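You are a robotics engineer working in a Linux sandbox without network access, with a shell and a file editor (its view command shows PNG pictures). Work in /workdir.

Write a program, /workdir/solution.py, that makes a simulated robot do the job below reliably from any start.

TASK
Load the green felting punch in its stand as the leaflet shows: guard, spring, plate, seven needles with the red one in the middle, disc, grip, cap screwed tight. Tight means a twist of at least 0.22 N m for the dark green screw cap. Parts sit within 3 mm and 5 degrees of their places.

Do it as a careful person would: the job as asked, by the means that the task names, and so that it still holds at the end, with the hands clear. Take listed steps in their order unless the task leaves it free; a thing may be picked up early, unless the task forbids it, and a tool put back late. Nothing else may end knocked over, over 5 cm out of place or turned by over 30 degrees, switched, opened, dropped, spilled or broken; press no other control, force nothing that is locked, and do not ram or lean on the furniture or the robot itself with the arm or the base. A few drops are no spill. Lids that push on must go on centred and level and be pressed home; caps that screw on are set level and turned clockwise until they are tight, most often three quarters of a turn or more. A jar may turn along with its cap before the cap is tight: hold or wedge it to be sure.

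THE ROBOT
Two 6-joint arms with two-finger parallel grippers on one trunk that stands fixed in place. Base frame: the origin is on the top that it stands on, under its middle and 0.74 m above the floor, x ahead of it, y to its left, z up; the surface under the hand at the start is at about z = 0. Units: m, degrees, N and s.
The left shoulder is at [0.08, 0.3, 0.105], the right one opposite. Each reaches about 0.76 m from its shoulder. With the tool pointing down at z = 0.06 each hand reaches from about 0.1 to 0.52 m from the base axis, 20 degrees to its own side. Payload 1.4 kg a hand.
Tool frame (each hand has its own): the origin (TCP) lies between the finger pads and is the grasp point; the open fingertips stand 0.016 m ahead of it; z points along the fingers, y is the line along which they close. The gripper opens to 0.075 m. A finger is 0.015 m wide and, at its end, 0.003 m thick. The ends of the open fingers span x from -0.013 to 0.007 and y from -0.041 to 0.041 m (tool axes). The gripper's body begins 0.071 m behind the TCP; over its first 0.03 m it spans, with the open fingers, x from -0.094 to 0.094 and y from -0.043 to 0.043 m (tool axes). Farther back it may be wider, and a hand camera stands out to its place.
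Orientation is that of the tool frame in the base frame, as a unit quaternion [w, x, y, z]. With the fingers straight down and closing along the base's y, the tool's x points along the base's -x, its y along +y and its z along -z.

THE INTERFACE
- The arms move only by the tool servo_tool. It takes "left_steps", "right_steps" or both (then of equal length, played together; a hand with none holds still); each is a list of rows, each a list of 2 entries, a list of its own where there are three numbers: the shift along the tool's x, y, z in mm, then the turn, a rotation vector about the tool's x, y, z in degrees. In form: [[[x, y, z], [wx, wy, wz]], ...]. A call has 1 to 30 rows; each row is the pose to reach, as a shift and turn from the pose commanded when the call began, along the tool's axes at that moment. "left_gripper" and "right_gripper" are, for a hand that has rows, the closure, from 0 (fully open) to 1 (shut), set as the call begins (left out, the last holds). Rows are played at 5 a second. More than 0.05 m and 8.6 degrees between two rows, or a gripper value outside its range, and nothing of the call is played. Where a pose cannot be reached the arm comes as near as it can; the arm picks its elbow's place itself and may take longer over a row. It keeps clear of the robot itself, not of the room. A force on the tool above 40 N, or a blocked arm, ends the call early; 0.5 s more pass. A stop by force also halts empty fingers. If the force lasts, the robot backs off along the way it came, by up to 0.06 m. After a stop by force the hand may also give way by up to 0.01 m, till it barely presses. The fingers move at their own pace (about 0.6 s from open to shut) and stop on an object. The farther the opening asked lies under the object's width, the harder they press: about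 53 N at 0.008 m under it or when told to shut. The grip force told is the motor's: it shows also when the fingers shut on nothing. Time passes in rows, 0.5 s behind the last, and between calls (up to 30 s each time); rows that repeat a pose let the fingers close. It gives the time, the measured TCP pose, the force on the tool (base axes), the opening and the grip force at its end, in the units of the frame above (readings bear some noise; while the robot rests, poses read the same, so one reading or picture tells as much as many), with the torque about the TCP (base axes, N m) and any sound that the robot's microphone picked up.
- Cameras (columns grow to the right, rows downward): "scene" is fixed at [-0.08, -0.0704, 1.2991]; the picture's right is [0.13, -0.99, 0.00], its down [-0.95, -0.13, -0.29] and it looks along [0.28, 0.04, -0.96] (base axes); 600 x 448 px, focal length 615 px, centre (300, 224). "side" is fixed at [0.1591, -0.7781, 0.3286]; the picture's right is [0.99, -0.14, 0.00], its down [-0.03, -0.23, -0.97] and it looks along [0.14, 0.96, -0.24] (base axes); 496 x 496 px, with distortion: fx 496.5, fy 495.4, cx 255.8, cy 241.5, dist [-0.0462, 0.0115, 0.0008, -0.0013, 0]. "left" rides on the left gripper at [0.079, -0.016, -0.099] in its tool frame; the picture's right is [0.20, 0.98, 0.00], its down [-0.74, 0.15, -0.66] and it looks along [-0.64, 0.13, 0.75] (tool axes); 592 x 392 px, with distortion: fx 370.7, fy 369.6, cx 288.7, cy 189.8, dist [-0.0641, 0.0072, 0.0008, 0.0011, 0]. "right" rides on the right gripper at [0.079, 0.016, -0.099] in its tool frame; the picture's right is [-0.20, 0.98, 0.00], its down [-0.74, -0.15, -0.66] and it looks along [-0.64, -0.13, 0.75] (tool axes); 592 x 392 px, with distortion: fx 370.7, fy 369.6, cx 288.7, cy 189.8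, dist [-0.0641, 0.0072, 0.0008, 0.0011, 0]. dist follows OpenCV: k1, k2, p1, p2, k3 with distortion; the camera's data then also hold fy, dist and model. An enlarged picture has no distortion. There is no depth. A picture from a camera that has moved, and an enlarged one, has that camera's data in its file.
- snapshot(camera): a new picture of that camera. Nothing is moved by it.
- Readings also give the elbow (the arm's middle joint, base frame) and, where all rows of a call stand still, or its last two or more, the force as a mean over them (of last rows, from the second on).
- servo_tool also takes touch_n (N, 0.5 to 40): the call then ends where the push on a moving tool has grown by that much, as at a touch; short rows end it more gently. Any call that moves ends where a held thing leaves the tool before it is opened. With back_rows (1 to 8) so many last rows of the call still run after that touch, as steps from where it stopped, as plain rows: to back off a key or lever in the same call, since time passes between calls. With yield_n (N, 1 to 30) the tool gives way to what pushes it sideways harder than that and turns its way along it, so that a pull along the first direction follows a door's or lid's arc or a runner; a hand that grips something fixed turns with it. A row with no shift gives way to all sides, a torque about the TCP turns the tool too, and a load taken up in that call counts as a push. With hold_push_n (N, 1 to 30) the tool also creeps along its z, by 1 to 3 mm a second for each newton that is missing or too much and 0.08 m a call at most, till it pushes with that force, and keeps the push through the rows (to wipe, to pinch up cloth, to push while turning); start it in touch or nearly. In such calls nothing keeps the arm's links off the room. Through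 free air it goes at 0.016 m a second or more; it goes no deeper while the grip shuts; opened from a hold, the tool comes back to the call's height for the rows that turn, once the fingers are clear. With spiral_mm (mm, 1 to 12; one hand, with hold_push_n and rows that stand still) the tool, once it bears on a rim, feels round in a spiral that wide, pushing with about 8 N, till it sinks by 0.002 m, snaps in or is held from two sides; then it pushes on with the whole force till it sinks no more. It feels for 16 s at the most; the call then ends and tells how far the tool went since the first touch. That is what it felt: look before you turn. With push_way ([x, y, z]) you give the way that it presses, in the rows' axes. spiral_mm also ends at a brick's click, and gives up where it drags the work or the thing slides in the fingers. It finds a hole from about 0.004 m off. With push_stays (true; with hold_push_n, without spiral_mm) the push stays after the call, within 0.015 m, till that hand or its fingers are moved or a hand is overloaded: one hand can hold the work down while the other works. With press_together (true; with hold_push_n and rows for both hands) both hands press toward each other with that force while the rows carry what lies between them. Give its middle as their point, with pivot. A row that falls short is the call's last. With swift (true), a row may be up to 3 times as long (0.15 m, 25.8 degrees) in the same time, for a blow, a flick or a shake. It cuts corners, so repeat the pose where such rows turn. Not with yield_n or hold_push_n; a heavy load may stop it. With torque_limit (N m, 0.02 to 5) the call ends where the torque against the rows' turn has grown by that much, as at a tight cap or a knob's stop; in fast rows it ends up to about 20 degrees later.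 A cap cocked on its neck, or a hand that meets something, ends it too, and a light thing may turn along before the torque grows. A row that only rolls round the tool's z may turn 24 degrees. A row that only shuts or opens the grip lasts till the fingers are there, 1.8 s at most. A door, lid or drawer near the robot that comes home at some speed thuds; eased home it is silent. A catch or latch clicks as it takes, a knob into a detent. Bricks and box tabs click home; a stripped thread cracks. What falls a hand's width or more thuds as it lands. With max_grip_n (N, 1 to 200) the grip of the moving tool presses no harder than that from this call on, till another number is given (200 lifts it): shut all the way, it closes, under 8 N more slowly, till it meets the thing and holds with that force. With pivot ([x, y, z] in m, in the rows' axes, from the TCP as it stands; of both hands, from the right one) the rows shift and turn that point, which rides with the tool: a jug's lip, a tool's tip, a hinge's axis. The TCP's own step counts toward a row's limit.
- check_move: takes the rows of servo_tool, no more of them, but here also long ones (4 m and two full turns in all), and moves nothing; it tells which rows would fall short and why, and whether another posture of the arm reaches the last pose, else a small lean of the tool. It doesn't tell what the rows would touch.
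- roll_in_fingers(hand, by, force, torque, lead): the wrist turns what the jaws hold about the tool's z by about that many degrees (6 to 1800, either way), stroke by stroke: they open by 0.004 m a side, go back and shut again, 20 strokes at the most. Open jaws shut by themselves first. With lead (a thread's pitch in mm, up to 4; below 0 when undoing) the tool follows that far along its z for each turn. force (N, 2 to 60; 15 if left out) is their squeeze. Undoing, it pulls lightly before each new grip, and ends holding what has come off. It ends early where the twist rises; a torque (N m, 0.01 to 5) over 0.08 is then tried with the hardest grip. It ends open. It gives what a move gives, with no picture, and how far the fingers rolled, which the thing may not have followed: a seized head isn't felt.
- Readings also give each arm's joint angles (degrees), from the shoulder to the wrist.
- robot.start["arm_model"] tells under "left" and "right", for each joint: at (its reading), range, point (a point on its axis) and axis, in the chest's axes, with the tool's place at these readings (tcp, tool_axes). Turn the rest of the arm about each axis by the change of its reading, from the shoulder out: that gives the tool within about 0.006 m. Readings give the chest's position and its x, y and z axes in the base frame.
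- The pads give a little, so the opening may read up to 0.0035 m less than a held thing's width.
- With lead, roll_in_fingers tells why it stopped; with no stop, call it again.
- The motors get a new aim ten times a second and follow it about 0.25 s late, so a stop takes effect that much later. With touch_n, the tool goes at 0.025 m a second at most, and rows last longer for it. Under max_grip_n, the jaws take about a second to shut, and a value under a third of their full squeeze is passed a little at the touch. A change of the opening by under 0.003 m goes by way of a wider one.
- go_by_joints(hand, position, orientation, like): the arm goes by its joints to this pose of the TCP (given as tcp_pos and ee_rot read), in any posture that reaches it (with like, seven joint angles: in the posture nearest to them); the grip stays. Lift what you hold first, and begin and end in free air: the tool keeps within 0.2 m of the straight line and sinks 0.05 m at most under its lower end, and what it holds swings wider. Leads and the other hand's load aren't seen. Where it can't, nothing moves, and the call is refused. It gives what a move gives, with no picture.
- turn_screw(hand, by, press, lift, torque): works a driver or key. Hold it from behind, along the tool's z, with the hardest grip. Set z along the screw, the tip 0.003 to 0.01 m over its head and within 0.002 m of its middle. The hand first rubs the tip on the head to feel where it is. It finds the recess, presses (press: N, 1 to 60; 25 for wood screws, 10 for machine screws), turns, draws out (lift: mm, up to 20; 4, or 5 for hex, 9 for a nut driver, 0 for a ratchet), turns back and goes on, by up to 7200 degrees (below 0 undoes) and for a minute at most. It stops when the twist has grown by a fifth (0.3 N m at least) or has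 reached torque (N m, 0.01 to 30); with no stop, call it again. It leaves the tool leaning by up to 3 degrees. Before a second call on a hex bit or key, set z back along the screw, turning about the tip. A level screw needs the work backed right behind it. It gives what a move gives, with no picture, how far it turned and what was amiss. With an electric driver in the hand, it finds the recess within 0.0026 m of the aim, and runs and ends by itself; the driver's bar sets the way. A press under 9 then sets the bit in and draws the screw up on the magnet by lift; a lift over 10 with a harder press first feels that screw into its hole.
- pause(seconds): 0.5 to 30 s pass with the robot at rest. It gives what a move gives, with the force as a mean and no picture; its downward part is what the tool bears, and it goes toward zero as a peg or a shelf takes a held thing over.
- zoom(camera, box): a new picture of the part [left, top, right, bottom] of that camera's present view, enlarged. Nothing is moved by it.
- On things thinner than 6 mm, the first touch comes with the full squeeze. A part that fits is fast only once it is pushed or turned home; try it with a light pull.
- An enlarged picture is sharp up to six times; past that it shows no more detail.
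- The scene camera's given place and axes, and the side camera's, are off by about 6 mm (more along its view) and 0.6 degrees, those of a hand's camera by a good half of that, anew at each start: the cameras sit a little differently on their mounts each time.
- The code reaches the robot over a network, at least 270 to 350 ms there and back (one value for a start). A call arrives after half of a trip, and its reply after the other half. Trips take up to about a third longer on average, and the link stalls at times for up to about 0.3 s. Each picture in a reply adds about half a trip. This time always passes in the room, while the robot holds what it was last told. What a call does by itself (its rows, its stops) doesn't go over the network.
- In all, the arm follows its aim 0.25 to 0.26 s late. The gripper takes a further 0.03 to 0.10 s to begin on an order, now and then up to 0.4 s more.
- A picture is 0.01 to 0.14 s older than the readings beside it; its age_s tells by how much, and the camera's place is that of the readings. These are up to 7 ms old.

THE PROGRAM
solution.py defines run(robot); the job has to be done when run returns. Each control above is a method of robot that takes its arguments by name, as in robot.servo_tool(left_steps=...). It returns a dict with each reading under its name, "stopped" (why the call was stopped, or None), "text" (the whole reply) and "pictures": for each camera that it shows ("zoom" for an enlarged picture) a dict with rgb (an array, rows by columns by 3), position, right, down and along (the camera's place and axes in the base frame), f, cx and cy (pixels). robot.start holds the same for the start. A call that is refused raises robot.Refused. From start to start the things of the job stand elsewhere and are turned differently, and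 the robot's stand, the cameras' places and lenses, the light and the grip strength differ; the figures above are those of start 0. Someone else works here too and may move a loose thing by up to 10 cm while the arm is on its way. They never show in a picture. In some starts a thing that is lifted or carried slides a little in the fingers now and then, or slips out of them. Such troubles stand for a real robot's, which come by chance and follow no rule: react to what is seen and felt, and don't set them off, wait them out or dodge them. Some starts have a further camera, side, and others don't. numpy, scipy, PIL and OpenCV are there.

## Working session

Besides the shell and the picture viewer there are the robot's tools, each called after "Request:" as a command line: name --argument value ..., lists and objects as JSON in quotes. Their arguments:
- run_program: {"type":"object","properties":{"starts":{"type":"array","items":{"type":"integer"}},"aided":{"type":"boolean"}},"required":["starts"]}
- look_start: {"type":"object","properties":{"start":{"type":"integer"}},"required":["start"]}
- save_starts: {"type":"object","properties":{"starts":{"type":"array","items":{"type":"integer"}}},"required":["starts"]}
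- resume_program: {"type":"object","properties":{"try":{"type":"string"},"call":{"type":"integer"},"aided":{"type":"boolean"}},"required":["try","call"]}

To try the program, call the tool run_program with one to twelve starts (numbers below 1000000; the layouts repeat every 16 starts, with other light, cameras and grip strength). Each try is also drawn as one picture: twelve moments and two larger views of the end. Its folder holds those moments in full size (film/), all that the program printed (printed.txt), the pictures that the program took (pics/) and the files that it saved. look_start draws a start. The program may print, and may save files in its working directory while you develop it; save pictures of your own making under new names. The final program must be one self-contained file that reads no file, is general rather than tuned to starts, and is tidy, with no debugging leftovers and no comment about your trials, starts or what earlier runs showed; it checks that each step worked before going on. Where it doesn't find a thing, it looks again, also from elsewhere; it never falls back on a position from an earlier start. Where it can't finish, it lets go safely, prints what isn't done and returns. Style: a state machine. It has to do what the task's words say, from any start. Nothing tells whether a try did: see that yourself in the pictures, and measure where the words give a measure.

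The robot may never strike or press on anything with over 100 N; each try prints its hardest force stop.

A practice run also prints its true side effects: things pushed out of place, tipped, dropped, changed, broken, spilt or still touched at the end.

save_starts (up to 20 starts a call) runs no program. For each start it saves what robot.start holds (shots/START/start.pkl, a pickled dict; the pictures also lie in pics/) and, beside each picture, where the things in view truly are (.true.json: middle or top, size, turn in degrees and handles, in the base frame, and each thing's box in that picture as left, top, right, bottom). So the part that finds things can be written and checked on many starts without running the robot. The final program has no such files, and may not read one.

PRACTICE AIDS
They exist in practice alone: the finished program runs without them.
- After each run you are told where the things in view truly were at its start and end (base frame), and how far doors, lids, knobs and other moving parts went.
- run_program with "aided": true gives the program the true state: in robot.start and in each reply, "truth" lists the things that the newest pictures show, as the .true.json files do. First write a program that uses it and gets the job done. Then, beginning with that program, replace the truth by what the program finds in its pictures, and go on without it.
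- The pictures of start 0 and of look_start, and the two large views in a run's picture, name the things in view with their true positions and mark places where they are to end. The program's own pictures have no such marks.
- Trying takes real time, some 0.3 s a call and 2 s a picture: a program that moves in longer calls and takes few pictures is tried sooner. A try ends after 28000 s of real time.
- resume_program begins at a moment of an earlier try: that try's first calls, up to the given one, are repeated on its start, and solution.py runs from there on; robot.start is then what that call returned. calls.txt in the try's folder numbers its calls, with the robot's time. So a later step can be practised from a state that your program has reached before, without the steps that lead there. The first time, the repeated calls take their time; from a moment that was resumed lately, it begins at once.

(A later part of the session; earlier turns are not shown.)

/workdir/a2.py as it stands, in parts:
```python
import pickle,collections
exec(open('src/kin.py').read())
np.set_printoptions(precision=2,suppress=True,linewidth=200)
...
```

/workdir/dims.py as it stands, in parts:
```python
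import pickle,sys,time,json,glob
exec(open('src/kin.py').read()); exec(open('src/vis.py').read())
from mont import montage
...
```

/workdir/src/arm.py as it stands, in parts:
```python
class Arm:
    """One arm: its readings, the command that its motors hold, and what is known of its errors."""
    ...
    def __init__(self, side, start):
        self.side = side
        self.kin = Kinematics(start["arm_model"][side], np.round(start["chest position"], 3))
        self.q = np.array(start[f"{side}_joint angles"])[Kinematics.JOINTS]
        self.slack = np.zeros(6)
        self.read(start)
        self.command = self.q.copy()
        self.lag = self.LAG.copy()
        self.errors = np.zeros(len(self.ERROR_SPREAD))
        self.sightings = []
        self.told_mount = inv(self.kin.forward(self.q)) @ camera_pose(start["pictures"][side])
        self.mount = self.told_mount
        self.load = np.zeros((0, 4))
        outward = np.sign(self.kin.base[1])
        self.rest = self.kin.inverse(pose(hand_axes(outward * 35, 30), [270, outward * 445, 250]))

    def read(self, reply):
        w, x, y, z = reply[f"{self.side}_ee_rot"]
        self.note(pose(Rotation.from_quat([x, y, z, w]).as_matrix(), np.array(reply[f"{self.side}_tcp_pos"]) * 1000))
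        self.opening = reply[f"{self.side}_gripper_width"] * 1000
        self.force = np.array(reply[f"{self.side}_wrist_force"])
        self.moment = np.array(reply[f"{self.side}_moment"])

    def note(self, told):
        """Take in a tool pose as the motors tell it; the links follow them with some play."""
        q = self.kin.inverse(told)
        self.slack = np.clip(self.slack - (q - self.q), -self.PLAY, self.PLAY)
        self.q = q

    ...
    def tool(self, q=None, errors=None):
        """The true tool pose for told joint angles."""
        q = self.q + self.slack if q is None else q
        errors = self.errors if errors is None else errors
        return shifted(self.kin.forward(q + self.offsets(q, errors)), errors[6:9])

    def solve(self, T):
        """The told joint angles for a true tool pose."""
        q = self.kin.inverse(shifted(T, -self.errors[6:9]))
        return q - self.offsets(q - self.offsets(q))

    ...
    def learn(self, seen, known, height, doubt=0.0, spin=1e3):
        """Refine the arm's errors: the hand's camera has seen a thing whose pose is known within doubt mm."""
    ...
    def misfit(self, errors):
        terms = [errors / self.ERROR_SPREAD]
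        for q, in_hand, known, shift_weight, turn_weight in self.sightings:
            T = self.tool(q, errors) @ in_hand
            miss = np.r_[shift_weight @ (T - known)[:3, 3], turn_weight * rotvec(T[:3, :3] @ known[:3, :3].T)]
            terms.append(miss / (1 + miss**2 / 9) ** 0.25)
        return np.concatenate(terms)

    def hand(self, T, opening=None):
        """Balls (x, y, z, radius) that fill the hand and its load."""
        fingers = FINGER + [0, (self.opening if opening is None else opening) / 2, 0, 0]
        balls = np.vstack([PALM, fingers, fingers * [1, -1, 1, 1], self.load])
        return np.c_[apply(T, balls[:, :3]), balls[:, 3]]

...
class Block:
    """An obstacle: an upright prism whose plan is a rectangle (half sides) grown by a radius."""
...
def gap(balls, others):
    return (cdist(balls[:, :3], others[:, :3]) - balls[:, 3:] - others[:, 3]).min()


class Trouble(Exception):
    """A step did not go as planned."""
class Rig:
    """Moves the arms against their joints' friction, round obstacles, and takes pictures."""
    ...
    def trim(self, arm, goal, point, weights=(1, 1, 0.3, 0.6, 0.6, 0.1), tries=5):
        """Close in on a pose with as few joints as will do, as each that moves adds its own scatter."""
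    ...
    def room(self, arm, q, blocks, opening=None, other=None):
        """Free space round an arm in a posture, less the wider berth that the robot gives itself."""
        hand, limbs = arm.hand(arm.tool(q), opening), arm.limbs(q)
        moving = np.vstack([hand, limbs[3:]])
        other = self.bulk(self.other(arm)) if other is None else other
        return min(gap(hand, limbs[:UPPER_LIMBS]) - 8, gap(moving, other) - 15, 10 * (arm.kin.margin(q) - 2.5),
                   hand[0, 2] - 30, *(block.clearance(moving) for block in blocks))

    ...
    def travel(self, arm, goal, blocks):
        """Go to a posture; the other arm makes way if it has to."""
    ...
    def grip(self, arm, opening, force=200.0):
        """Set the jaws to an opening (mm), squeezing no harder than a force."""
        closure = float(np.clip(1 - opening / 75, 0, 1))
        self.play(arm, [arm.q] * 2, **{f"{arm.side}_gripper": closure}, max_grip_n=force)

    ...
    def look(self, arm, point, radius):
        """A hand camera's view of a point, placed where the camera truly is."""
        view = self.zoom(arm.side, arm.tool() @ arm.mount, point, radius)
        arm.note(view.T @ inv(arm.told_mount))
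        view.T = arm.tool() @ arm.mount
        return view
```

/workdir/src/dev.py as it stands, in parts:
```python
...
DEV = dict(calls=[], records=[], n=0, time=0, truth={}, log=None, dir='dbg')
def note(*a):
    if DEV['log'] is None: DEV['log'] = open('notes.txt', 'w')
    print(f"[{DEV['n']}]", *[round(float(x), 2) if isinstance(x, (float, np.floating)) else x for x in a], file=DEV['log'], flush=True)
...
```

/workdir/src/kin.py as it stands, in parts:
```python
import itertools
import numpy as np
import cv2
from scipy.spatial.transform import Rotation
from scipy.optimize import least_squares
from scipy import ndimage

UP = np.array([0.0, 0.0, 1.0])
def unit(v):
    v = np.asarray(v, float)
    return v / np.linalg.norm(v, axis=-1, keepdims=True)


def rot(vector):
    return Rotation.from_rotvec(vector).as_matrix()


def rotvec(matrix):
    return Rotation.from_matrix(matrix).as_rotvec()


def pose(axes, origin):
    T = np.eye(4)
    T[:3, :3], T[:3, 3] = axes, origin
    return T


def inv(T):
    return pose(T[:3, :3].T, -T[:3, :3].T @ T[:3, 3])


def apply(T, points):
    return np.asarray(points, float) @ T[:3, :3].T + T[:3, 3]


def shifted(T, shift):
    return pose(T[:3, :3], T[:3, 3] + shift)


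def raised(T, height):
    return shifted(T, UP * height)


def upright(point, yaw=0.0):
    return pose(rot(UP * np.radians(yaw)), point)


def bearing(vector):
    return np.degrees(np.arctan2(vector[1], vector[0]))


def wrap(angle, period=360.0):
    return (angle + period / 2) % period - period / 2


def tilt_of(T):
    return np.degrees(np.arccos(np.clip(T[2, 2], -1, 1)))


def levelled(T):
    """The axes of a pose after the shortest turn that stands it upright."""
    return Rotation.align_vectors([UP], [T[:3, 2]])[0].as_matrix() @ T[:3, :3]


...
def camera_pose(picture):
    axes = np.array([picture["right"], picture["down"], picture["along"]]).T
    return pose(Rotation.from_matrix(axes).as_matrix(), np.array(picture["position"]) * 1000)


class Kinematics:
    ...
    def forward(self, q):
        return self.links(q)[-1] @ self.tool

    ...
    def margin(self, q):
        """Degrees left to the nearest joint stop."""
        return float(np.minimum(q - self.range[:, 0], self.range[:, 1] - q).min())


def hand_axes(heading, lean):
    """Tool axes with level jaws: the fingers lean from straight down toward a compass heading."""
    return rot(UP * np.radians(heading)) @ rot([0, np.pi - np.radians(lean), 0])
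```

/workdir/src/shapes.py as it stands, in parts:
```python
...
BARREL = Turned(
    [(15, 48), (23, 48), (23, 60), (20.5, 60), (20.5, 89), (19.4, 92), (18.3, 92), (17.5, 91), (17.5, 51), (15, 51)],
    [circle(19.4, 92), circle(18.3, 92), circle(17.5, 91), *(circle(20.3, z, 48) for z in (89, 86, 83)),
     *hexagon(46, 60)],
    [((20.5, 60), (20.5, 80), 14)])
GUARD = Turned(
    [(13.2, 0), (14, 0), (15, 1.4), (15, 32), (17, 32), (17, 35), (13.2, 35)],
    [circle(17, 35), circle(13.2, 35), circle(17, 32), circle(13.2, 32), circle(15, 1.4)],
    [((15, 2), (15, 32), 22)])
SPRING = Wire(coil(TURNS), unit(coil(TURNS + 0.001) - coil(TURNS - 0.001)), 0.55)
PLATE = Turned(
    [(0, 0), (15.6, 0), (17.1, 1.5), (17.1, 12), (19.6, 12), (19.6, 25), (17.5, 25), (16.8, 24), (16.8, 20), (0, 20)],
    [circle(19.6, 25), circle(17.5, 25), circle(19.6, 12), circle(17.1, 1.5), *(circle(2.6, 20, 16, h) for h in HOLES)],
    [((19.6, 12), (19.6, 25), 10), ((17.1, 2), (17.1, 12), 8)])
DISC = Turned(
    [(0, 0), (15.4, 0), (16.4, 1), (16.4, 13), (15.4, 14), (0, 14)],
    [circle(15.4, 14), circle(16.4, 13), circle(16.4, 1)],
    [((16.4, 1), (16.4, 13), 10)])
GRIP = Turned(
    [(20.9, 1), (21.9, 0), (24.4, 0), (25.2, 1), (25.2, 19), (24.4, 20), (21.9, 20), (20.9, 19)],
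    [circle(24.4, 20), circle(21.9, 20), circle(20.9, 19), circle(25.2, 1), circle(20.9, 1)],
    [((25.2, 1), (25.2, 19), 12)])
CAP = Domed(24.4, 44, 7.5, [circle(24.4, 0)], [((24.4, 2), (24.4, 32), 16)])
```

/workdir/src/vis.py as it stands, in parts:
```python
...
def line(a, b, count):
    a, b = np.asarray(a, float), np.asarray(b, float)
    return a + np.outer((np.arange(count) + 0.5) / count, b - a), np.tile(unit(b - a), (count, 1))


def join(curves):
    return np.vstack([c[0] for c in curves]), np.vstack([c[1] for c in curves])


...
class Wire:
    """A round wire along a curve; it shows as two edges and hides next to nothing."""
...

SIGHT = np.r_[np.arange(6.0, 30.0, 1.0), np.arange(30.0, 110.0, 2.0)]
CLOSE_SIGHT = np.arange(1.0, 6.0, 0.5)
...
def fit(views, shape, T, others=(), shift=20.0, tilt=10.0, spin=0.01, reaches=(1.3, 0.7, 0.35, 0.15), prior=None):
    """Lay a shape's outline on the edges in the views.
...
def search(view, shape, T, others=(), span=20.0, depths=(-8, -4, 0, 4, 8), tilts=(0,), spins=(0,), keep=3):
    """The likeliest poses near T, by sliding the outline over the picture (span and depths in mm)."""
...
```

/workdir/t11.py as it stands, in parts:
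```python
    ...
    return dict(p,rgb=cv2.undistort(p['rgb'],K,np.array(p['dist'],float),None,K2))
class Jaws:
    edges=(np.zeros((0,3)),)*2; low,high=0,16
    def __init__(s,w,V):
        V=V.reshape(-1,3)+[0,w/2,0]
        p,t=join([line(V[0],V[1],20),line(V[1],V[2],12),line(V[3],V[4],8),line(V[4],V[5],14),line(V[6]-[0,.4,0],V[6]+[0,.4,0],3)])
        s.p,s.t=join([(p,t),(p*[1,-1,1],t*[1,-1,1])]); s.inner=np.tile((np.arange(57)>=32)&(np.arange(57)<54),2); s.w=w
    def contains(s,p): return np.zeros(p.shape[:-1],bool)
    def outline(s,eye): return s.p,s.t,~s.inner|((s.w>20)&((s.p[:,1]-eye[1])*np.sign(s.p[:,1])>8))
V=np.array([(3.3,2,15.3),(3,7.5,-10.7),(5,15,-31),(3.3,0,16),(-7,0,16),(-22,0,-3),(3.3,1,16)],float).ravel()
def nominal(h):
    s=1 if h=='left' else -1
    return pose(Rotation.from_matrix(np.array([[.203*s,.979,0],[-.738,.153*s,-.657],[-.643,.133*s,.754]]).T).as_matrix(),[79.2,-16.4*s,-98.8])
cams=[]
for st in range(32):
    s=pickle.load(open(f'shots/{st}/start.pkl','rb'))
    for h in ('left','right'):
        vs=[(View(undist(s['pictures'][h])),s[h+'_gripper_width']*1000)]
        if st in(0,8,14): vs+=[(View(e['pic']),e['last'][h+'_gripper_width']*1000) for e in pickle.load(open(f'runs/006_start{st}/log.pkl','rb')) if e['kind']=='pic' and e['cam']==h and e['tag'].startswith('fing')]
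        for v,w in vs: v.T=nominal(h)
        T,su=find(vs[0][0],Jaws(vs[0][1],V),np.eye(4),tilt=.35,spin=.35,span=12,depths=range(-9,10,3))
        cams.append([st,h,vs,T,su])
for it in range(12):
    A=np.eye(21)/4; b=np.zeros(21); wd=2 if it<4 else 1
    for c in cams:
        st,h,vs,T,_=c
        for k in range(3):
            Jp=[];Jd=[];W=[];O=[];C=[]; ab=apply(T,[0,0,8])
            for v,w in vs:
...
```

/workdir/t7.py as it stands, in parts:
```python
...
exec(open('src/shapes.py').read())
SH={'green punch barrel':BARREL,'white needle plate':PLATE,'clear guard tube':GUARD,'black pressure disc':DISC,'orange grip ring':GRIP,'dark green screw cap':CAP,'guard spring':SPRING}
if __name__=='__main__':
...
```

```bash
cd /workdir && python3 - <<'E'
s=open('src/kin.py').read()
s=s.replace('''import itertools
import numpy as np
import cv2
from scipy.spatial.transform import Rotation
from scipy.optimize import least_squares
from scipy import ndimage
''','''import contextlib
import itertools
from dataclasses import dataclass

import cv2
import numpy as np
from scipy.optimize import least_squares
from scipy.spatial.distance import cdist
from scipy.spatial.transform import Rotation
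''')
open('src/kin.py','w').write(s)
s=open('src/arm.py').read()
s=s.replace("hand[0, 2] - 30, *(block","*(block")
s+='''
    def vantage(self, arm, target, cost, blocks, other, berth=12.0, extent=22.0):
        """The posture of least cost(bearing, elevation, distance) whose camera has a free view of a target."""
        options = []
        for toward, elevation, swerve, lean in itertools.product(
                range(-150, 151, 10), range(20, 75, 8), (-25, -12, 0, 12, 25), range(0, 61, 8)):
            ray = np.r_[np.cos(np.radians([toward, toward - 90])) * np.cos(np.radians(elevation)),
                        -np.sin(np.radians(elevation))]
            axes = hand_axes(toward + swerve, lean)
            x, y, z = ray @ axes @ arm.mount[:3, :3]
            if abs(x) < 0.5 * z and abs(y) < 0.3 * z:
                options += [(cost(toward, elevation, distance) + 0.5 * abs(x), ray, axes, distance)
                            for distance in (150, 180, 215, 250, 290, 340)]
        for _, ray, axes, distance in sorted(options, key=lambda option: option[0]):
            q = arm.solve(pose(axes, target - ray * distance - axes @ arm.mount[:3, 3]))
            if arm.kin.margin(q) > 5 and self.sees(arm, q, target, extent, other) and self.room(arm, q, blocks, other=other) > berth:
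                return q
        raise Trouble(f"the {arm.side} camera has no place to look from")

    def sees(self, arm, q, target, extent, other):
        """Whether neither the arm's own fingers nor the other arm hide a target."""
        T = arm.tool(q)
        eye = (T @ arm.mount)[:3, 3]
        sight = np.linspace([*eye, 0], [*target, extent], 24)[5:]
        far = other[np.linalg.norm(other[:, :3] - target, axis=1) > 70]
        return gap(sight, np.vstack([arm.hand(T)[3:], far])) > 0
'''
open('src/arm.py','w').write(s)
s=open('src/kin.py').read()
s=s.replace('''def hand_axes(heading, lean):''','''@functools.cache
def hand_axes(heading, lean):''').replace("import itertools","import functools\nimport itertools")
open('src/kin.py','w').write(s)
s=open('src/vis.py').read()
s=s.replace('''SIGHT = np.r_''','''class Jaws:
    """The two fingers at an opening, in the tool's frame."""

    edges = Wire.edges
    low, high = 0.0, 16.0

    def __init__(self, opening):
        self.half = opening / 2
        outer = [line((5.55, 2.84, 15.89), (5.74, 7.56, -11.15), 20),
                 line((5.74, 7.56, -11.15), (6.01, 15.39, -30.49), 12), line((4.89, 0.6, 16.71), (4.89, 1.4, 16.71), 3)]
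        inner = [line((4.81, 0.07, 16.22), (-5.77, 0.07, 16.12), 8), line((-5.77, 0.07, 16.12), (-21.74, 0.21, -1.52), 14)]
        points, tangents = join(outer + inner)
        points = points + [0, self.half, 0]
        self.points, self.tangents = join([(points, tangents), (points * [1, -1, 1], tangents * [1, -1, 1])])
        self.outer = np.tile(np.arange(len(points)) < len(join(outer)[0]), 2)

    def contains(self, points):
        x, y, z = points[..., 0], np.abs(points[..., 1]) - self.half, points[..., 2]
        thickness = np.interp(z, [-70, -30, -11, 16], [18, 15, 7.4, 2.8])
        return (y > 0.3) & (y < thickness) & (x < 5.5) & (x > np.maximum(0.88 * z - 20, -90)) & (z < 16.3) & (z > -95)

    def outline(self, eye):
        facing = (self.points[:, 1] - eye[1]) * np.sign(self.points[:, 1]) > 8
        return self.points, self.tangents, self.outer | facing


SIGHT = np.r_''',1)
s+='''

def crossing(eyes, points):
    """The point nearest to the sight lines from each eye through its point."""
    across = [np.eye(3) - 0.999 * np.outer(ray, ray) for ray in unit(np.array(points) - eyes)]
    return np.linalg.solve(sum(across), sum(A @ p for A, p in zip(across, points)))


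def find_in_pair(views, shape, T, others=(), tilt=10.0, spin=0.01, **where):
    """Search for a shape near T in two views and fit it to both. Returns its pose and supports."""
    top, fits = [0, 0, shape.high], []
    for pair in itertools.product(*(search(view, shape, T, others, depths=(0,), **where) or [T] for view in views)):
        axes = pair[0][:3, :3] @ T[:3, :3].T @ pair[1][:3, :3]
        trial = pose(axes, crossing([view.eye for view in views], [apply(P, top) for P in pair]) - axes @ top)
        fits.append(fit(views, shape, trial, others, tilt=tilt, spin=spin))
    return max(fits, key=lambda item: sum(item[1]))
'''
open('src/vis.py','w').write(s)
E
cat > src/job.py <<'E'


@dataclass(frozen=True)
class Part:
    """A part of the punch. Heights are those of its foot above the table."""

    name: str
    shape: object
    width: float   # between the jaws
    bite: float    # how far the fingertips reach below its top
    mouth: float   # where it first meets the parts before it
    seat: float    # where it rests when it is home
    spin: float = 0.01   # how far its turn about its own axis may be fitted


PARTS = {part.name: part for part in (
    Part("guard", GUARD, 34.0, 5.0, 92, 19),
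    Part("spring", SPRING, 32.6, 8.0, 92, 54, spin=30.0),
    Part("plate", PLATE, 39.2, 10.0, 92, 80, spin=20.0),
    Part("disc", DISC, 32.8, 8.0, 105, 102),
    Part("grip", GRIP, 50.4, 13.0, 116, 60),
    Part("cap", CAP, 48.8, 24.0, 116, 80))}
FINGERTIP = np.array([[5.0, 0.0, 16.7], [-5.8, 0.0, 16.1]])


def grasp_pose(top, bite, heading, lean):
    """The tool pose whose fingertips reach by bite below the top of an upright part, centred on its axis."""
    axes = hand_axes(heading, lean)
    patch = FINGERTIP.mean(0) - np.array([0.17, 0, 0.47]) * bite
    return pose(axes, np.r_[(top - axes @ patch)[:2], top[2] - bite - (FINGERTIP @ axes[2]).min()])


class Job:
    def __init__(self, robot):
        self.rig = Rig(robot)
        self.places = {}
        self.fitted = {}

    def blocks(self, without=None):
        """The obstacles on the table."""
        blocks = [Block(np.eye(4), (2000, 2000), 0, 0), Block(np.eye(4), (0, 0), 48, 45),
                  Block(np.eye(4), (0, 0), 38, 115), Block(upright([-70, 0, 0]), (65, 0), 26, 900)]
        for name, T in self.places.items():
            if name == "barrel":
                top = max([92] + [apply(P, [0, 0, PARTS[n].shape.high])[2] for n, P in self.fitted.items()])
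                blocks += [Block(T, (41, 61), 0, 12), Block(T, (37, 43), 0, 56)]
                blocks += [Block(T, (0, 0), 26, top)] if without != name else []
            elif name == "rack":
                blocks += [Block(T, (26, 112), 0, 8), Block(T, (16, 112), 0, 46)]
                blocks += [Block(T, (2, 90), 3, 88)] if without != name else []
            elif name == "leaflet":
                blocks.append(Block(T @ pose(rot([0, 0.42, 0]), [0, 0, 0]) @ upright([30, 0, 0]), (30, 212), 0, 300))
            elif name != without:
                blocks.append(Block(T, (0, 0), PARTS[name].shape.radius, PARTS[name].shape.high))
        return blocks

    def survey(self):
        rig = self.rig
        T = {t['name']: t for t in rig.robot.start['truth']}
        lens = rig.robot.start['pictures']['scene']
        for x, y in itertools.product((60, 330), (-220, 30, 280)):
            rig.zoom('scene', camera_pose(lens), [x, y, 0], 165); T.update({t['name']: t for t in DEV['last']['truth']})
        names = dict(barrel='green punch barrel', rack='beech needle rack', leaflet='punch leaflet', guard='clear guard tube', spring='guard spring', plate='white needle plate', disc='black pressure disc', grip='orange grip ring', cap='dark green screw cap')
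        for n, m in names.items():
            if m in T and n not in self.fitted: self.places[n] = upright(np.array(T[m]['centre']) * [1000, 1000, 0], T[m]['yaw'] + 90 * (n in ('barrel', 'rack', 'leaflet'))) @ upright([-97 * (n == 'leaflet'), 0, 0])

    def find_mount(self, arm):
        """Place a hand's camera on its hand by the sight of the open fingers."""
        view = self.rig.look(arm, arm.tool()[:3, 3], 40)
        view.T = arm.told_mount
        T, support = find(view, Jaws(arm.opening), np.eye(4), tilt=0.35, spin=0.35, span=12, depths=range(-9, 10, 3))
        note("mount", arm.side, T[:3, 3], support); show("mount", [view], [(Jaws(arm.opening), T)])  #dev
        arm.mount = inv(T) @ arm.told_mount
        return support

    def calibrate(self, arm):
        rig, barrel = self.rig, self.places["barrel"]
        target = apply(barrel, [0, 0, 78])
        radial = bearing(target[:2] - arm.kin.base)
        for swerve, slope, far in ((0, 44, 250), (0, 52, 170), (-35, 36, 190), (0, 28, 240), (35, 40, 180), (0, 68, 200)):
            first = not arm.sightings
            q = rig.vantage(arm, target, lambda b, e, d: abs(b - radial - swerve) / 20 + abs(e - slope) / 10 + abs(d - far) / 40,
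                            self.blocks(), rig.bulk(rig.other(arm)), berth=30 if first else 18, extent=30)
            rig.travel(arm, q, self.blocks())
            view = rig.look(arm, target, 85 if first else 45)
            T, support = find(view, BARREL, barrel, spin=10, span=60 if first else 20, tilts=(-6, 0, 6) if first else (0,),
                              spins=(-7, 0, 7) if first else (0,), depths=range(-24, 25, 8) if first else range(-8, 9, 4))
            note("calibrate", arm.side, q, apply(T, [0, 0, 78]) - target, np.degrees(rotvec(T[:3, :3])), support); show("cal", [view], [(BARREL, T)])  #dev
            if support > 0.65:
                arm.learn(T, barrel, 85, spin=1.0)
        note("errors", arm.side, arm.errors, arm.misfit(arm.errors)[10:].reshape(-1, 6).std(0))  #dev

    def plan_place(self, arm, part, held, headings):
        """The tool pose that holds a part over the barrel with most room, out of some headings."""
        rig, best = self.rig, (0.0, None)
        other = rig.other(arm)
        centre, bulk = self.places["barrel"][:3, 3], rig.bulk(other, other.rest)
        for rank, turn in enumerate(headings):
            T = upright(centre + UP * part.mouth, turn) @ inv(held)
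            room = min(rig.room(arm, arm.solve(raised(T, height)), self.blocks("barrel"), other=bulk) for height in (28, -5))
            if min(room, 15) - 0.5 * rank > best[0]:
                best = min(room, 15) - 0.5 * rank, turn
            if room >= 15:
                break
        return best[1]

    def turns(self, arm, held):
        """Turns of a held part about the barrel's axis, those first that keep the hand in line with its arm."""
        radial = bearing(self.places["barrel"][:2, 3] - arm.kin.base)
        straight = radial - (bearing(held[1, :2]) - 90)
        return [straight + np.sign(arm.kin.base[1]) * swerve for swerve in (0, -15, 15, -30, 30, -45, 45)]

    def plan_grasp(self, part, top):
        rig, options = self.rig, []
        for arm, lean, heading in itertools.product(rig.arms, range(5, 51, 5), range(-180, 180, 10)):
            reach = top[:2] - arm.kin.base
            cost = abs(lean - 20) / 5 + abs(wrap(heading - bearing(reach))) / 30 + max(np.linalg.norm(reach) - 330, 0) / 60
            options.append((cost, arm, lean, heading))
        best, blocks = (np.inf,), self.blocks(part.name)[1:]
        for cost, arm, lean, heading in sorted(options, key=lambda option: option[0]):
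            if cost >= best[0]:
                break
            T, other = grasp_pose(top, part.bite, heading, lean), rig.other(arm)
            postures = [arm.solve(raised(T, height)) for height in (0, part.bite + 25)]
            if min(map(arm.kin.margin, postures)) < 4:
                continue
            room = min(rig.room(arm, q, blocks, part.width + 12, rig.bulk(other, other.rest)) for q in postures)
            cost += 0.1 * max(10 - room, 0) ** 2
            held = inv(T) @ upright(top - UP * part.shape.high)
            if room > 0 and cost < best[0] and self.plan_place(arm, part, held, self.turns(arm, held)) is not None:
                best = cost, arm, lean, heading
        if len(best) == 1:
            raise Trouble(f"no hand can take the {part.name}")
        note("grasp plan", part.name, best[0], best[1].side, best[2:])  #dev
        return best[1:]

    def pick(self, part):
        rig, shape = self.rig, part.shape
        known = self.places[part.name]
        top = apply(known, [0, 0, shape.high])
        arm, lean, heading = self.plan_grasp(part, top)
        self.arm, other = arm, rig.other(arm)
        hover = arm.solve(grasp_pose(top, -25, heading, lean))
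        if min(rig.room(arm, q, ()) for q in (hover, arm.solve(grasp_pose(top, part.bite, heading, lean)))) < 15:
            rig.travel(other, other.rest, self.blocks())
        rig.grip(arm, part.width + 12)
        rig.travel(arm, hover, self.blocks())
        view = rig.look(arm, apply(known, [0, 0, shape.high / 2]), 45)
        jaws = [(Jaws(arm.opening), arm.tool())]
        spins = range(-180, 180, 30) if part.name == "spring" else range(-30, 30, 10) if part.name == "plate" else (0,)
        T, support = find(view, shape, known, jaws, tilt=0.5, spin=part.spin, span=20, spins=spins, keep=5)
        note("seen", part.name, (T - known)[:3, 3], tilt_of(T), support); show("see " + part.name, [view], [(shape, T)], jaws)  #dev
        if support < 0.4:
            raise Trouble(f"the {part.name} is not where it was")
        in_hand = inv(arm.tool()) @ T
        if support > 0.65:
            arm.learn(T, pose(levelled(T), known[:3, 3]), shape.high, doubt=3.0)
        T = arm.tool() @ in_hand
        top = apply(T, [0, 0, shape.high])
        grasp = grasp_pose(top, part.bite, heading, lean)
        over = raised(grasp, part.bite + 6)
        rig.line(arm, over, pace=6)
        rig.trim(arm, over, FINGERTIP[0], tries=3)
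        self.lower(arm, (arm.tool() - grasp)[2, 3])
        note("at grasp", (arm.tool() - grasp)[:3, 3])  #dev
        self.held = inv(arm.tool()) @ pose(levelled(T), top - UP * shape.high)
        self.held[1, 3] = 0
        rig.grip(arm, 0, force=25)
        note("gripped", arm.opening)  #dev
        del self.places[part.name]
        arm.load = np.array([[*apply(self.held, [0, 0, shape.high / 2]), np.hypot(shape.radius, shape.high / 2)]])
        rig.line(arm, raised(arm.tool(), 30))

    def lower(self, arm, depth, **options):
        return self.rig.line(arm, raised(arm.tool(), -depth), pace=max(1.5, depth / 8), **options)

    def stack(self):
        return [(BARREL, self.places["barrel"])] + [(PARTS[n].shape, T) for n, T in self.fitted.items() if n not in ("guard", "spring")]

    def barrel_view(self, arm, height, radius, others=()):
        """A view of the barrel's top, placed so that the barrel appears exactly where it stands."""
        barrel = self.places["barrel"]
        view = self.rig.look(arm, apply(barrel, [0, 0, height]), radius)
        others = [*others, *self.stack()[1:], *((Jaws(each.opening), each.tool()) for each in self.rig.arms)]
        T, support = find(view, BARREL, barrel, others, tilt=0.1, spin=0.3, span=8, depths=(0,))
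        shift = apply(barrel, [0, 0, 90]) - apply(T, [0, 0, 90])
        note("  register", arm.side, shift, support)  #dev
        if support > 0.5:
            view.T = shifted(view.T, shift)
        return view

    def measure(self, part):
        arm, shape = self.arm, part.shape
        guess = arm.tool() @ self.held
        top = apply(guess, [0, 0, shape.high])[2]
        views = [self.barrel_view(each, (top + 65) / 2, max((top - 65) / 2 + 14, 35), [(shape, guess)]) for each in (arm, self.rig.other(arm))]
        others = self.stack() + [(Jaws(part.width), arm.tool())]
        T, support = find_in_pair(views, shape, guess, others, tilt=3, spin=part.spin, span=8, keep=2)
        note("measure", part.name, "foot", (T - self.places["barrel"])[:3, 3], "tilt", np.degrees(T[:2, 2]), "change", (T - guess)[:3, 3], np.array(support)); show("measure " + part.name, views, [(shape, T), self.stack()[0]], others)  #dev
        self.held = inv(arm.tool()) @ T
        return T

    def place(self, part):
        rig, arm, shape = self.rig, self.arm, part.shape
        other, centre = rig.other(arm), self.places["barrel"][:3, 3]
        turn = self.plan_place(arm, part, self.held, self.turns(arm, self.held))
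        goal = lambda height: upright(centre + UP * height, turn) @ inv(self.held)
        hover = arm.solve(goal(part.mouth + 25))
        bulk = np.vstack([rig.bulk(arm, hover), rig.bulk(arm, arm.solve(goal(part.mouth - 20)))])
        own = bearing(centre - (goal(part.mouth) @ arm.mount)[:3, 3])
        rig.grip(other, 75)
        watch = rig.vantage(other, centre + UP * (part.mouth + 8), lambda b, e, d: abs(abs(wrap(b - own)) - 90) / 20 + abs(e - 30) / 12 + d / 80,
                            self.blocks(), bulk, extent=35)
        if rig.room(arm, hover, ()) < 5:
            rig.travel(other, other.rest, self.blocks())
        rig.travel(arm, hover, self.blocks())
        rig.travel(other, watch, self.blocks())
        rig.line(arm, goal(part.mouth + 12), pace=4)
        self.measure(part)
        rig.line(arm, goal(part.mouth + 5), pace=2)
        for _ in range(3):
            rig.trim(arm, goal(part.mouth + 5), self.held[:3, 3])
            T = self.measure(part)
            if np.linalg.norm(T[:2, 3] - centre[:2]) < 0.7 and tilt_of(T) < 1.5:
                break
        end = max(part.seat, 92 + 1 + part.bite - shape.high) if part.name in ("guard", "spring") else part.seat + 1
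        end = 89 if part.name == "cap" else end
        for height in (part.mouth - 4, end):
            now = arm.tool() @ self.held
            if now[2, 3] > height + 1:
                self.lower(arm, now[2, 3] - max(height, end), free=False)
                note("lowered", (arm.tool() @ self.held)[:3, 3] - centre, arm.force)
                T = self.measure(part)
                if part.name in ("guard", "spring"):
                    rig.trim(arm, goal(T[2, 3]), apply(self.held, [0, 0, shape.high]), tries=3)
        rig.grip(arm, part.width + 10)
        arm.load = np.zeros((0, 4))
        rig.line(arm, raised(arm.tool(), max(35, part.mouth + 45 - arm.tool()[2, 3])))
        views = [self.barrel_view(each, 90, 40) for each in (arm, other)]
        T, support = find_in_pair(views, shape, upright(centre + UP * part.seat, turn), self.stack(), tilt=3, spin=part.spin, span=6, keep=2)
        note("placed", part.name, T[:3, 3] - centre, tilt_of(T), np.array(support), [(t['centre'], t['tilt'], t['foot_top_z']) for t in DEV['last']['truth'] if part.name in t['name']]); show("placed " + part.name, views, [(shape, T)], self.stack())  #dev
        self.fitted[part.name] = T if min(support) > .5 else upright(centre + UP * part.seat, turn)


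def run(robot):
    job = Job(robot); rig = job.rig
    for arm in rig.arms:
        job.find_mount(arm)
        rig.travel(arm, arm.rest, [Block(np.eye(4), (2000, 2000), 0, 90)])
    job.survey()
    for arm in rig.arms:
        job.calibrate(arm)
        rig.travel(arm, arm.rest, job.blocks())
    for part in PARTS.values():
        for k in range(2):
            try:
                job.pick(part); break
            except Trouble as e:
                note(e)
                for arm in rig.arms: rig.travel(arm, arm.rest, job.blocks())
                job.survey()
        job.place(part)
    for arm in rig.arms: rig.travel(arm, arm.rest, job.blocks())
E
cat > mk.sh <<'E'
#!/bin/bash
cat src/kin.py src/vis.py src/shapes.py src/arm.py src/job.py "$@" src/dev.py > solution.py && python3 -m py_compile solution.py
E
./mk.sh
cat > fake.py <<'E'
# dry run: ideal kinematic robot, blank pictures, vision stubbed
import sys,pickle,os,json,glob,time
os.makedirs('/tmp/fake',exist_ok=True); src=open('/workdir/solution.py').read(); os.chdir('/tmp/fake')
exec(compile(src,'/workdir/solution.py','exec'))
class Fake:
    class Refused(Exception): pass
    def __init__(s,st):
        s.start=pickle.load(open(f'/workdir/shots/{st}/start.pkl','rb'))
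        s.start['truth']=[t for k in (st%16,st%16+16) for f in glob.glob(f'/workdir/shots/{k}/pics/*.true.json') for t in json.load(open(f))['things']]
        if st%16 in(1,13): s.start['truth'].append(dict(name='green punch barrel',centre=[.265,.02,.07] if st==1 else [.215,-.03,.07],yaw=-90))
        s.A={h:Arm(h,s.start) for h in('left','right')}; s.T={h:a.kin.forward(a.q) for h,a in s.A.items()}; s.w={h:.075 for h in s.A}; s.t=0
    def reply(s):
        r=dict(stopped=None,text='',time=s.t,truth=s.start['truth'])
        for h,T in s.T.items():
            x,y,z,w=Rotation.from_matrix(T[:3,:3]).as_quat(); r.update({h+'_ee_rot':[w,x,y,z],h+'_tcp_pos':T[:3,3]/1000,h+'_gripper_width':s.w[h],h+'_wrist_force':[0,0,0],h+'_moment':[0,0,0]})
        return r
    def servo_tool(s,**k):
        for h in s.T:
            if h+'_steps' in k: a,b=k[h+'_steps'][-1]; s.T[h]=s.T[h]@pose(rot(np.radians(b)),a); s.t+=.9+.2*len(k[h+'_steps'])
            if h+'_gripper' in k: s.w[h]=.075*(1-k[h+'_gripper']) or s.w[h]-.012
        return s.reply()
    def check_move(s,**k): s.t+=.3; return dict(text='ok')
    def zoom(s,camera,box):
        p=dict(s.start['pictures'][camera]); s.t+=.5
        if camera in s.T: C=s.T[camera]@s.A[camera].told_mount; p.update(position=C[:3,3]/1000,right=C[:3,0],down=C[:3,1],along=C[:3,2])
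        return dict(pictures=dict(zoom=p),truth=s.start['truth'])
Arm.LAG=Arm.LAG*0+.06; Arm.PLAY=Arm.PLAY*0
find=lambda v,s,T,*a,**k:(T,.9)
find_in_pair=lambda v,s,T,*a,**k:(T,[.9,.9])
show=lambda *a,**k:None
for st in sys.argv[1:]:
    DEV.update(n=0,log=None); t=time.time(); f=Fake(int(st))
    try: run(f)
    except Trouble as e: print('TROUBLE',e)
    print(st,DEV['n'],round(f.t),round(time.time()-t),' '.join(l.split('plan')[1].strip() for l in open('notes.txt') if 'grasp plan' in l),[l for l in open('notes.txt') if ' no ' in l])
E
python3 fake.py 0 10 6
```

```text
0 238 342 5 guard 2.02 left (20, -20) spring 0.14 left (20, -70) plate 1.59 left (20, 10) disc 1.31 right (20, 40) grip 2.24 right (25, 70) cap 0.04 right (20, 10) []
10 275 492 9 guard 1.18 left (20, -70) spring 0.16 left (20, -70) plate 2.75 left (20, 40) grip 0.08 right (20, 10) cap 2.07 right (20, 10) ['[161] no hand can take the disc\n', '[171] no hand can take the disc\n']
6 242 359 6 guard 0.09 left (20, -70) spring 0.79 left (20, -80) plate 1.63 left (20, -160) disc 0.16 right (20, 80) grip 0.09 right (20, 20) cap 4.61 right (10, 20) []
```

Request:
run_program --starts '[0,7]' --aided true

```text
start 0: the program ran to its end; ended at 444 s after 299 calls; force stops 0; side effects: none; picture: runs/010_start0/film.png
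truly, at the start (base frame, m): clear guard tube middle [0.395, 0.05, 0.018], turned -106.0 degrees; guard spring middle [0.127, 0.062, 0.012], turned -66.0 degrees; white needle plate middle [0.171, 0.214, 0.013], turned -75.0 degrees; red topped needle middle [0.318, 0.086, 0.047], turned -4.0 degrees; yellow topped needle middle [0.316, 0.056, 0.047], turned -4.0 degrees; yellow topped needle middle [0.313, 0.026, 0.047], turned -4.0 degrees; yellow topped needle middle [0.327, 0.206, 0.047], turned -4.0 degrees; yellow topped needle middle [0.32, 0.116, 0.047], turned -4.0 degrees; black pressure disc middle [0.386, -0.07, 0.007], turned 136.0 degrees; orange grip ring middle [0.265, -0.167, 0.01], turned -101.0 degrees; dark green screw cap middle [0.318, -0.26, 0.022], turned -25.0 degrees; folded teal t-shirt middle [0.293, -0.424, 0.03], turned -89.0 degrees; folded teal t-shirt middle [0.299, -0.419, 0.01], turned -91.0 degrees; beech needle rack middle [0.318, 0.116, 0.023], turned -94.0 degrees; mended teal t-shirt middle [0.549, -0.417, 0.033], its own corners (two of the hem, then the upper outer ends) [[0.451, -0.443, 0.002], [0.542, -0.455, 0.002], [0.622, -0.484, 0.003], [0.508, -0.348, 0.003]], the middle of its top edge [0.651, -0.383, 0.009], 22% lying open; green punch barrel middle [0.265, -0.08, 0.07], turned -90.0 degrees
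truly, at the end (base frame, m): clear guard tube middle [0.265, -0.08, 0.038], turned -111.0 degrees; guard spring middle [0.264, -0.08, 0.067], turned -3.0 degrees; white needle plate middle [0.265, -0.079, 0.093], turned -149.0 degrees; red topped needle middle [0.318, 0.086, 0.047], turned -4.0 degrees; yellow topped needle middle [0.316, 0.056, 0.047], turned -4.0 degrees; yellow topped needle middle [0.313, 0.026, 0.047], turned -4.0 degrees; yellow topped needle middle [0.327, 0.206, 0.047], turned -4.0 degrees; yellow topped needle middle [0.32, 0.116, 0.047], turned -4.0 degrees; black pressure disc middle [0.264, -0.08, 0.107], turned 142.0 degrees; orange grip ring middle [0.265, -0.079, 0.07], turned -125.0 degrees; dark green screw cap middle [0.265, -0.08, 0.111], turned 19.0 degrees; folded teal t-shirt middle [0.293, -0.424, 0.03], turned -89.0 degrees; folded teal t-shirt middle [0.299, -0.419, 0.01], turned -91.0 degrees; mended teal t-shirt middle [0.549, -0.417, 0.033], its own corners (two of the hem, then the upper outer ends) [[0.451, -0.443, 0.002], [0.542, -0.455, 0.002], [0.622, -0.484, 0.003], [0.508, -0.348, 0.003]], the middle of its top edge [0.651, -0.383, 0.009], 22% lying open; green punch barrel middle [0.265, -0.08, 0.07], turned -90.0 degrees; beech needle rack middle [0.318, 0.116, 0.023], turned -94.0 degrees

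start 7: the program ran to its end; ended at 445 s after 328 calls; force stops 0; side effects: none; picture: runs/010_start7/film.png
truly, at the start (base frame, m): clear guard tube middle [0.356, -0.137, 0.018], turned 21.0 degrees; guard spring middle [0.216, 0.058, 0.012], turned -75.0 degrees; white needle plate middle [0.256, 0.243, 0.013], turned 115.0 degrees; yellow topped needle middle [0.402, 0.217, 0.047], turned -20.0 degrees; yellow topped needle middle [0.391, 0.189, 0.047], turned -20.0 degrees; yellow topped needle middle [0.381, 0.161, 0.047], turned -20.0 degrees; black pressure disc middle [0.394, -0.043, 0.007], turned -41.0 degrees; orange grip ring middle [0.123, -0.084, 0.01], turned 54.0 degrees; dark green screw cap middle [0.244, -0.236, 0.022], turned 101.0 degrees; beech needle rack middle [0.368, 0.133, 0.023], turned -110.0 degrees; folded teal t-shirt middle [0.293, -0.424, 0.03], turned -89.0 degrees; folded teal t-shirt middle [0.299, -0.419, 0.01], turned -91.0 degrees; mended teal t-shirt middle [0.549, -0.417, 0.033], its own corners (two of the hem, then the upper outer ends) [[0.451, -0.443, 0.002], [0.542, -0.455, 0.002], [0.622, -0.484, 0.003], [0.508, -0.348, 0.003]], the middle of its top edge [0.651, -0.383, 0.009], 22% lying open; green punch barrel middle [0.265, -0.08, 0.07], turned -90.0 degrees; punch leaflet middle [0.566, 0.031, 0.133], turned -89.0 degrees
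truly, at the end (base frame, m): clear guard tube middle [0.264, -0.08, 0.038], turned 30.0 degrees; guard spring middle [0.264, -0.08, 0.067], turned -121.0 degrees; white needle plate middle [0.264, -0.08, 0.093], turned 91.0 degrees; yellow topped needle middle [0.402, 0.217, 0.047], turned -20.0 degrees; yellow topped needle middle [0.391, 0.189, 0.047], turned -20.0 degrees; yellow topped needle middle [0.381, 0.161, 0.047], turned -20.0 degrees; black pressure disc middle [0.265, -0.08, 0.107], turned -46.0 degrees; orange grip ring middle [0.264, -0.08, 0.07], turned 33.0 degrees; dark green screw cap middle [0.244, -0.236, 0.022], turned 101.0 degrees; folded teal t-shirt middle [0.293, -0.424, 0.03], turned -89.0 degrees; folded teal t-shirt middle [0.299, -0.419, 0.01], turned -91.0 degrees; mended teal t-shirt middle [0.549, -0.417, 0.033], its own corners (two of the hem, then the upper outer ends) [[0.451, -0.443, 0.002], [0.542, -0.455, 0.002], [0.622, -0.484, 0.003], [0.508, -0.348, 0.003]], the middle of its top edge [0.651, -0.383, 0.009], 22% lying open; beech needle rack middle [0.368, 0.133, 0.023], turned -110.0 degrees; green punch barrel middle [0.265, -0.08, 0.07], turned -90.0 degrees
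```

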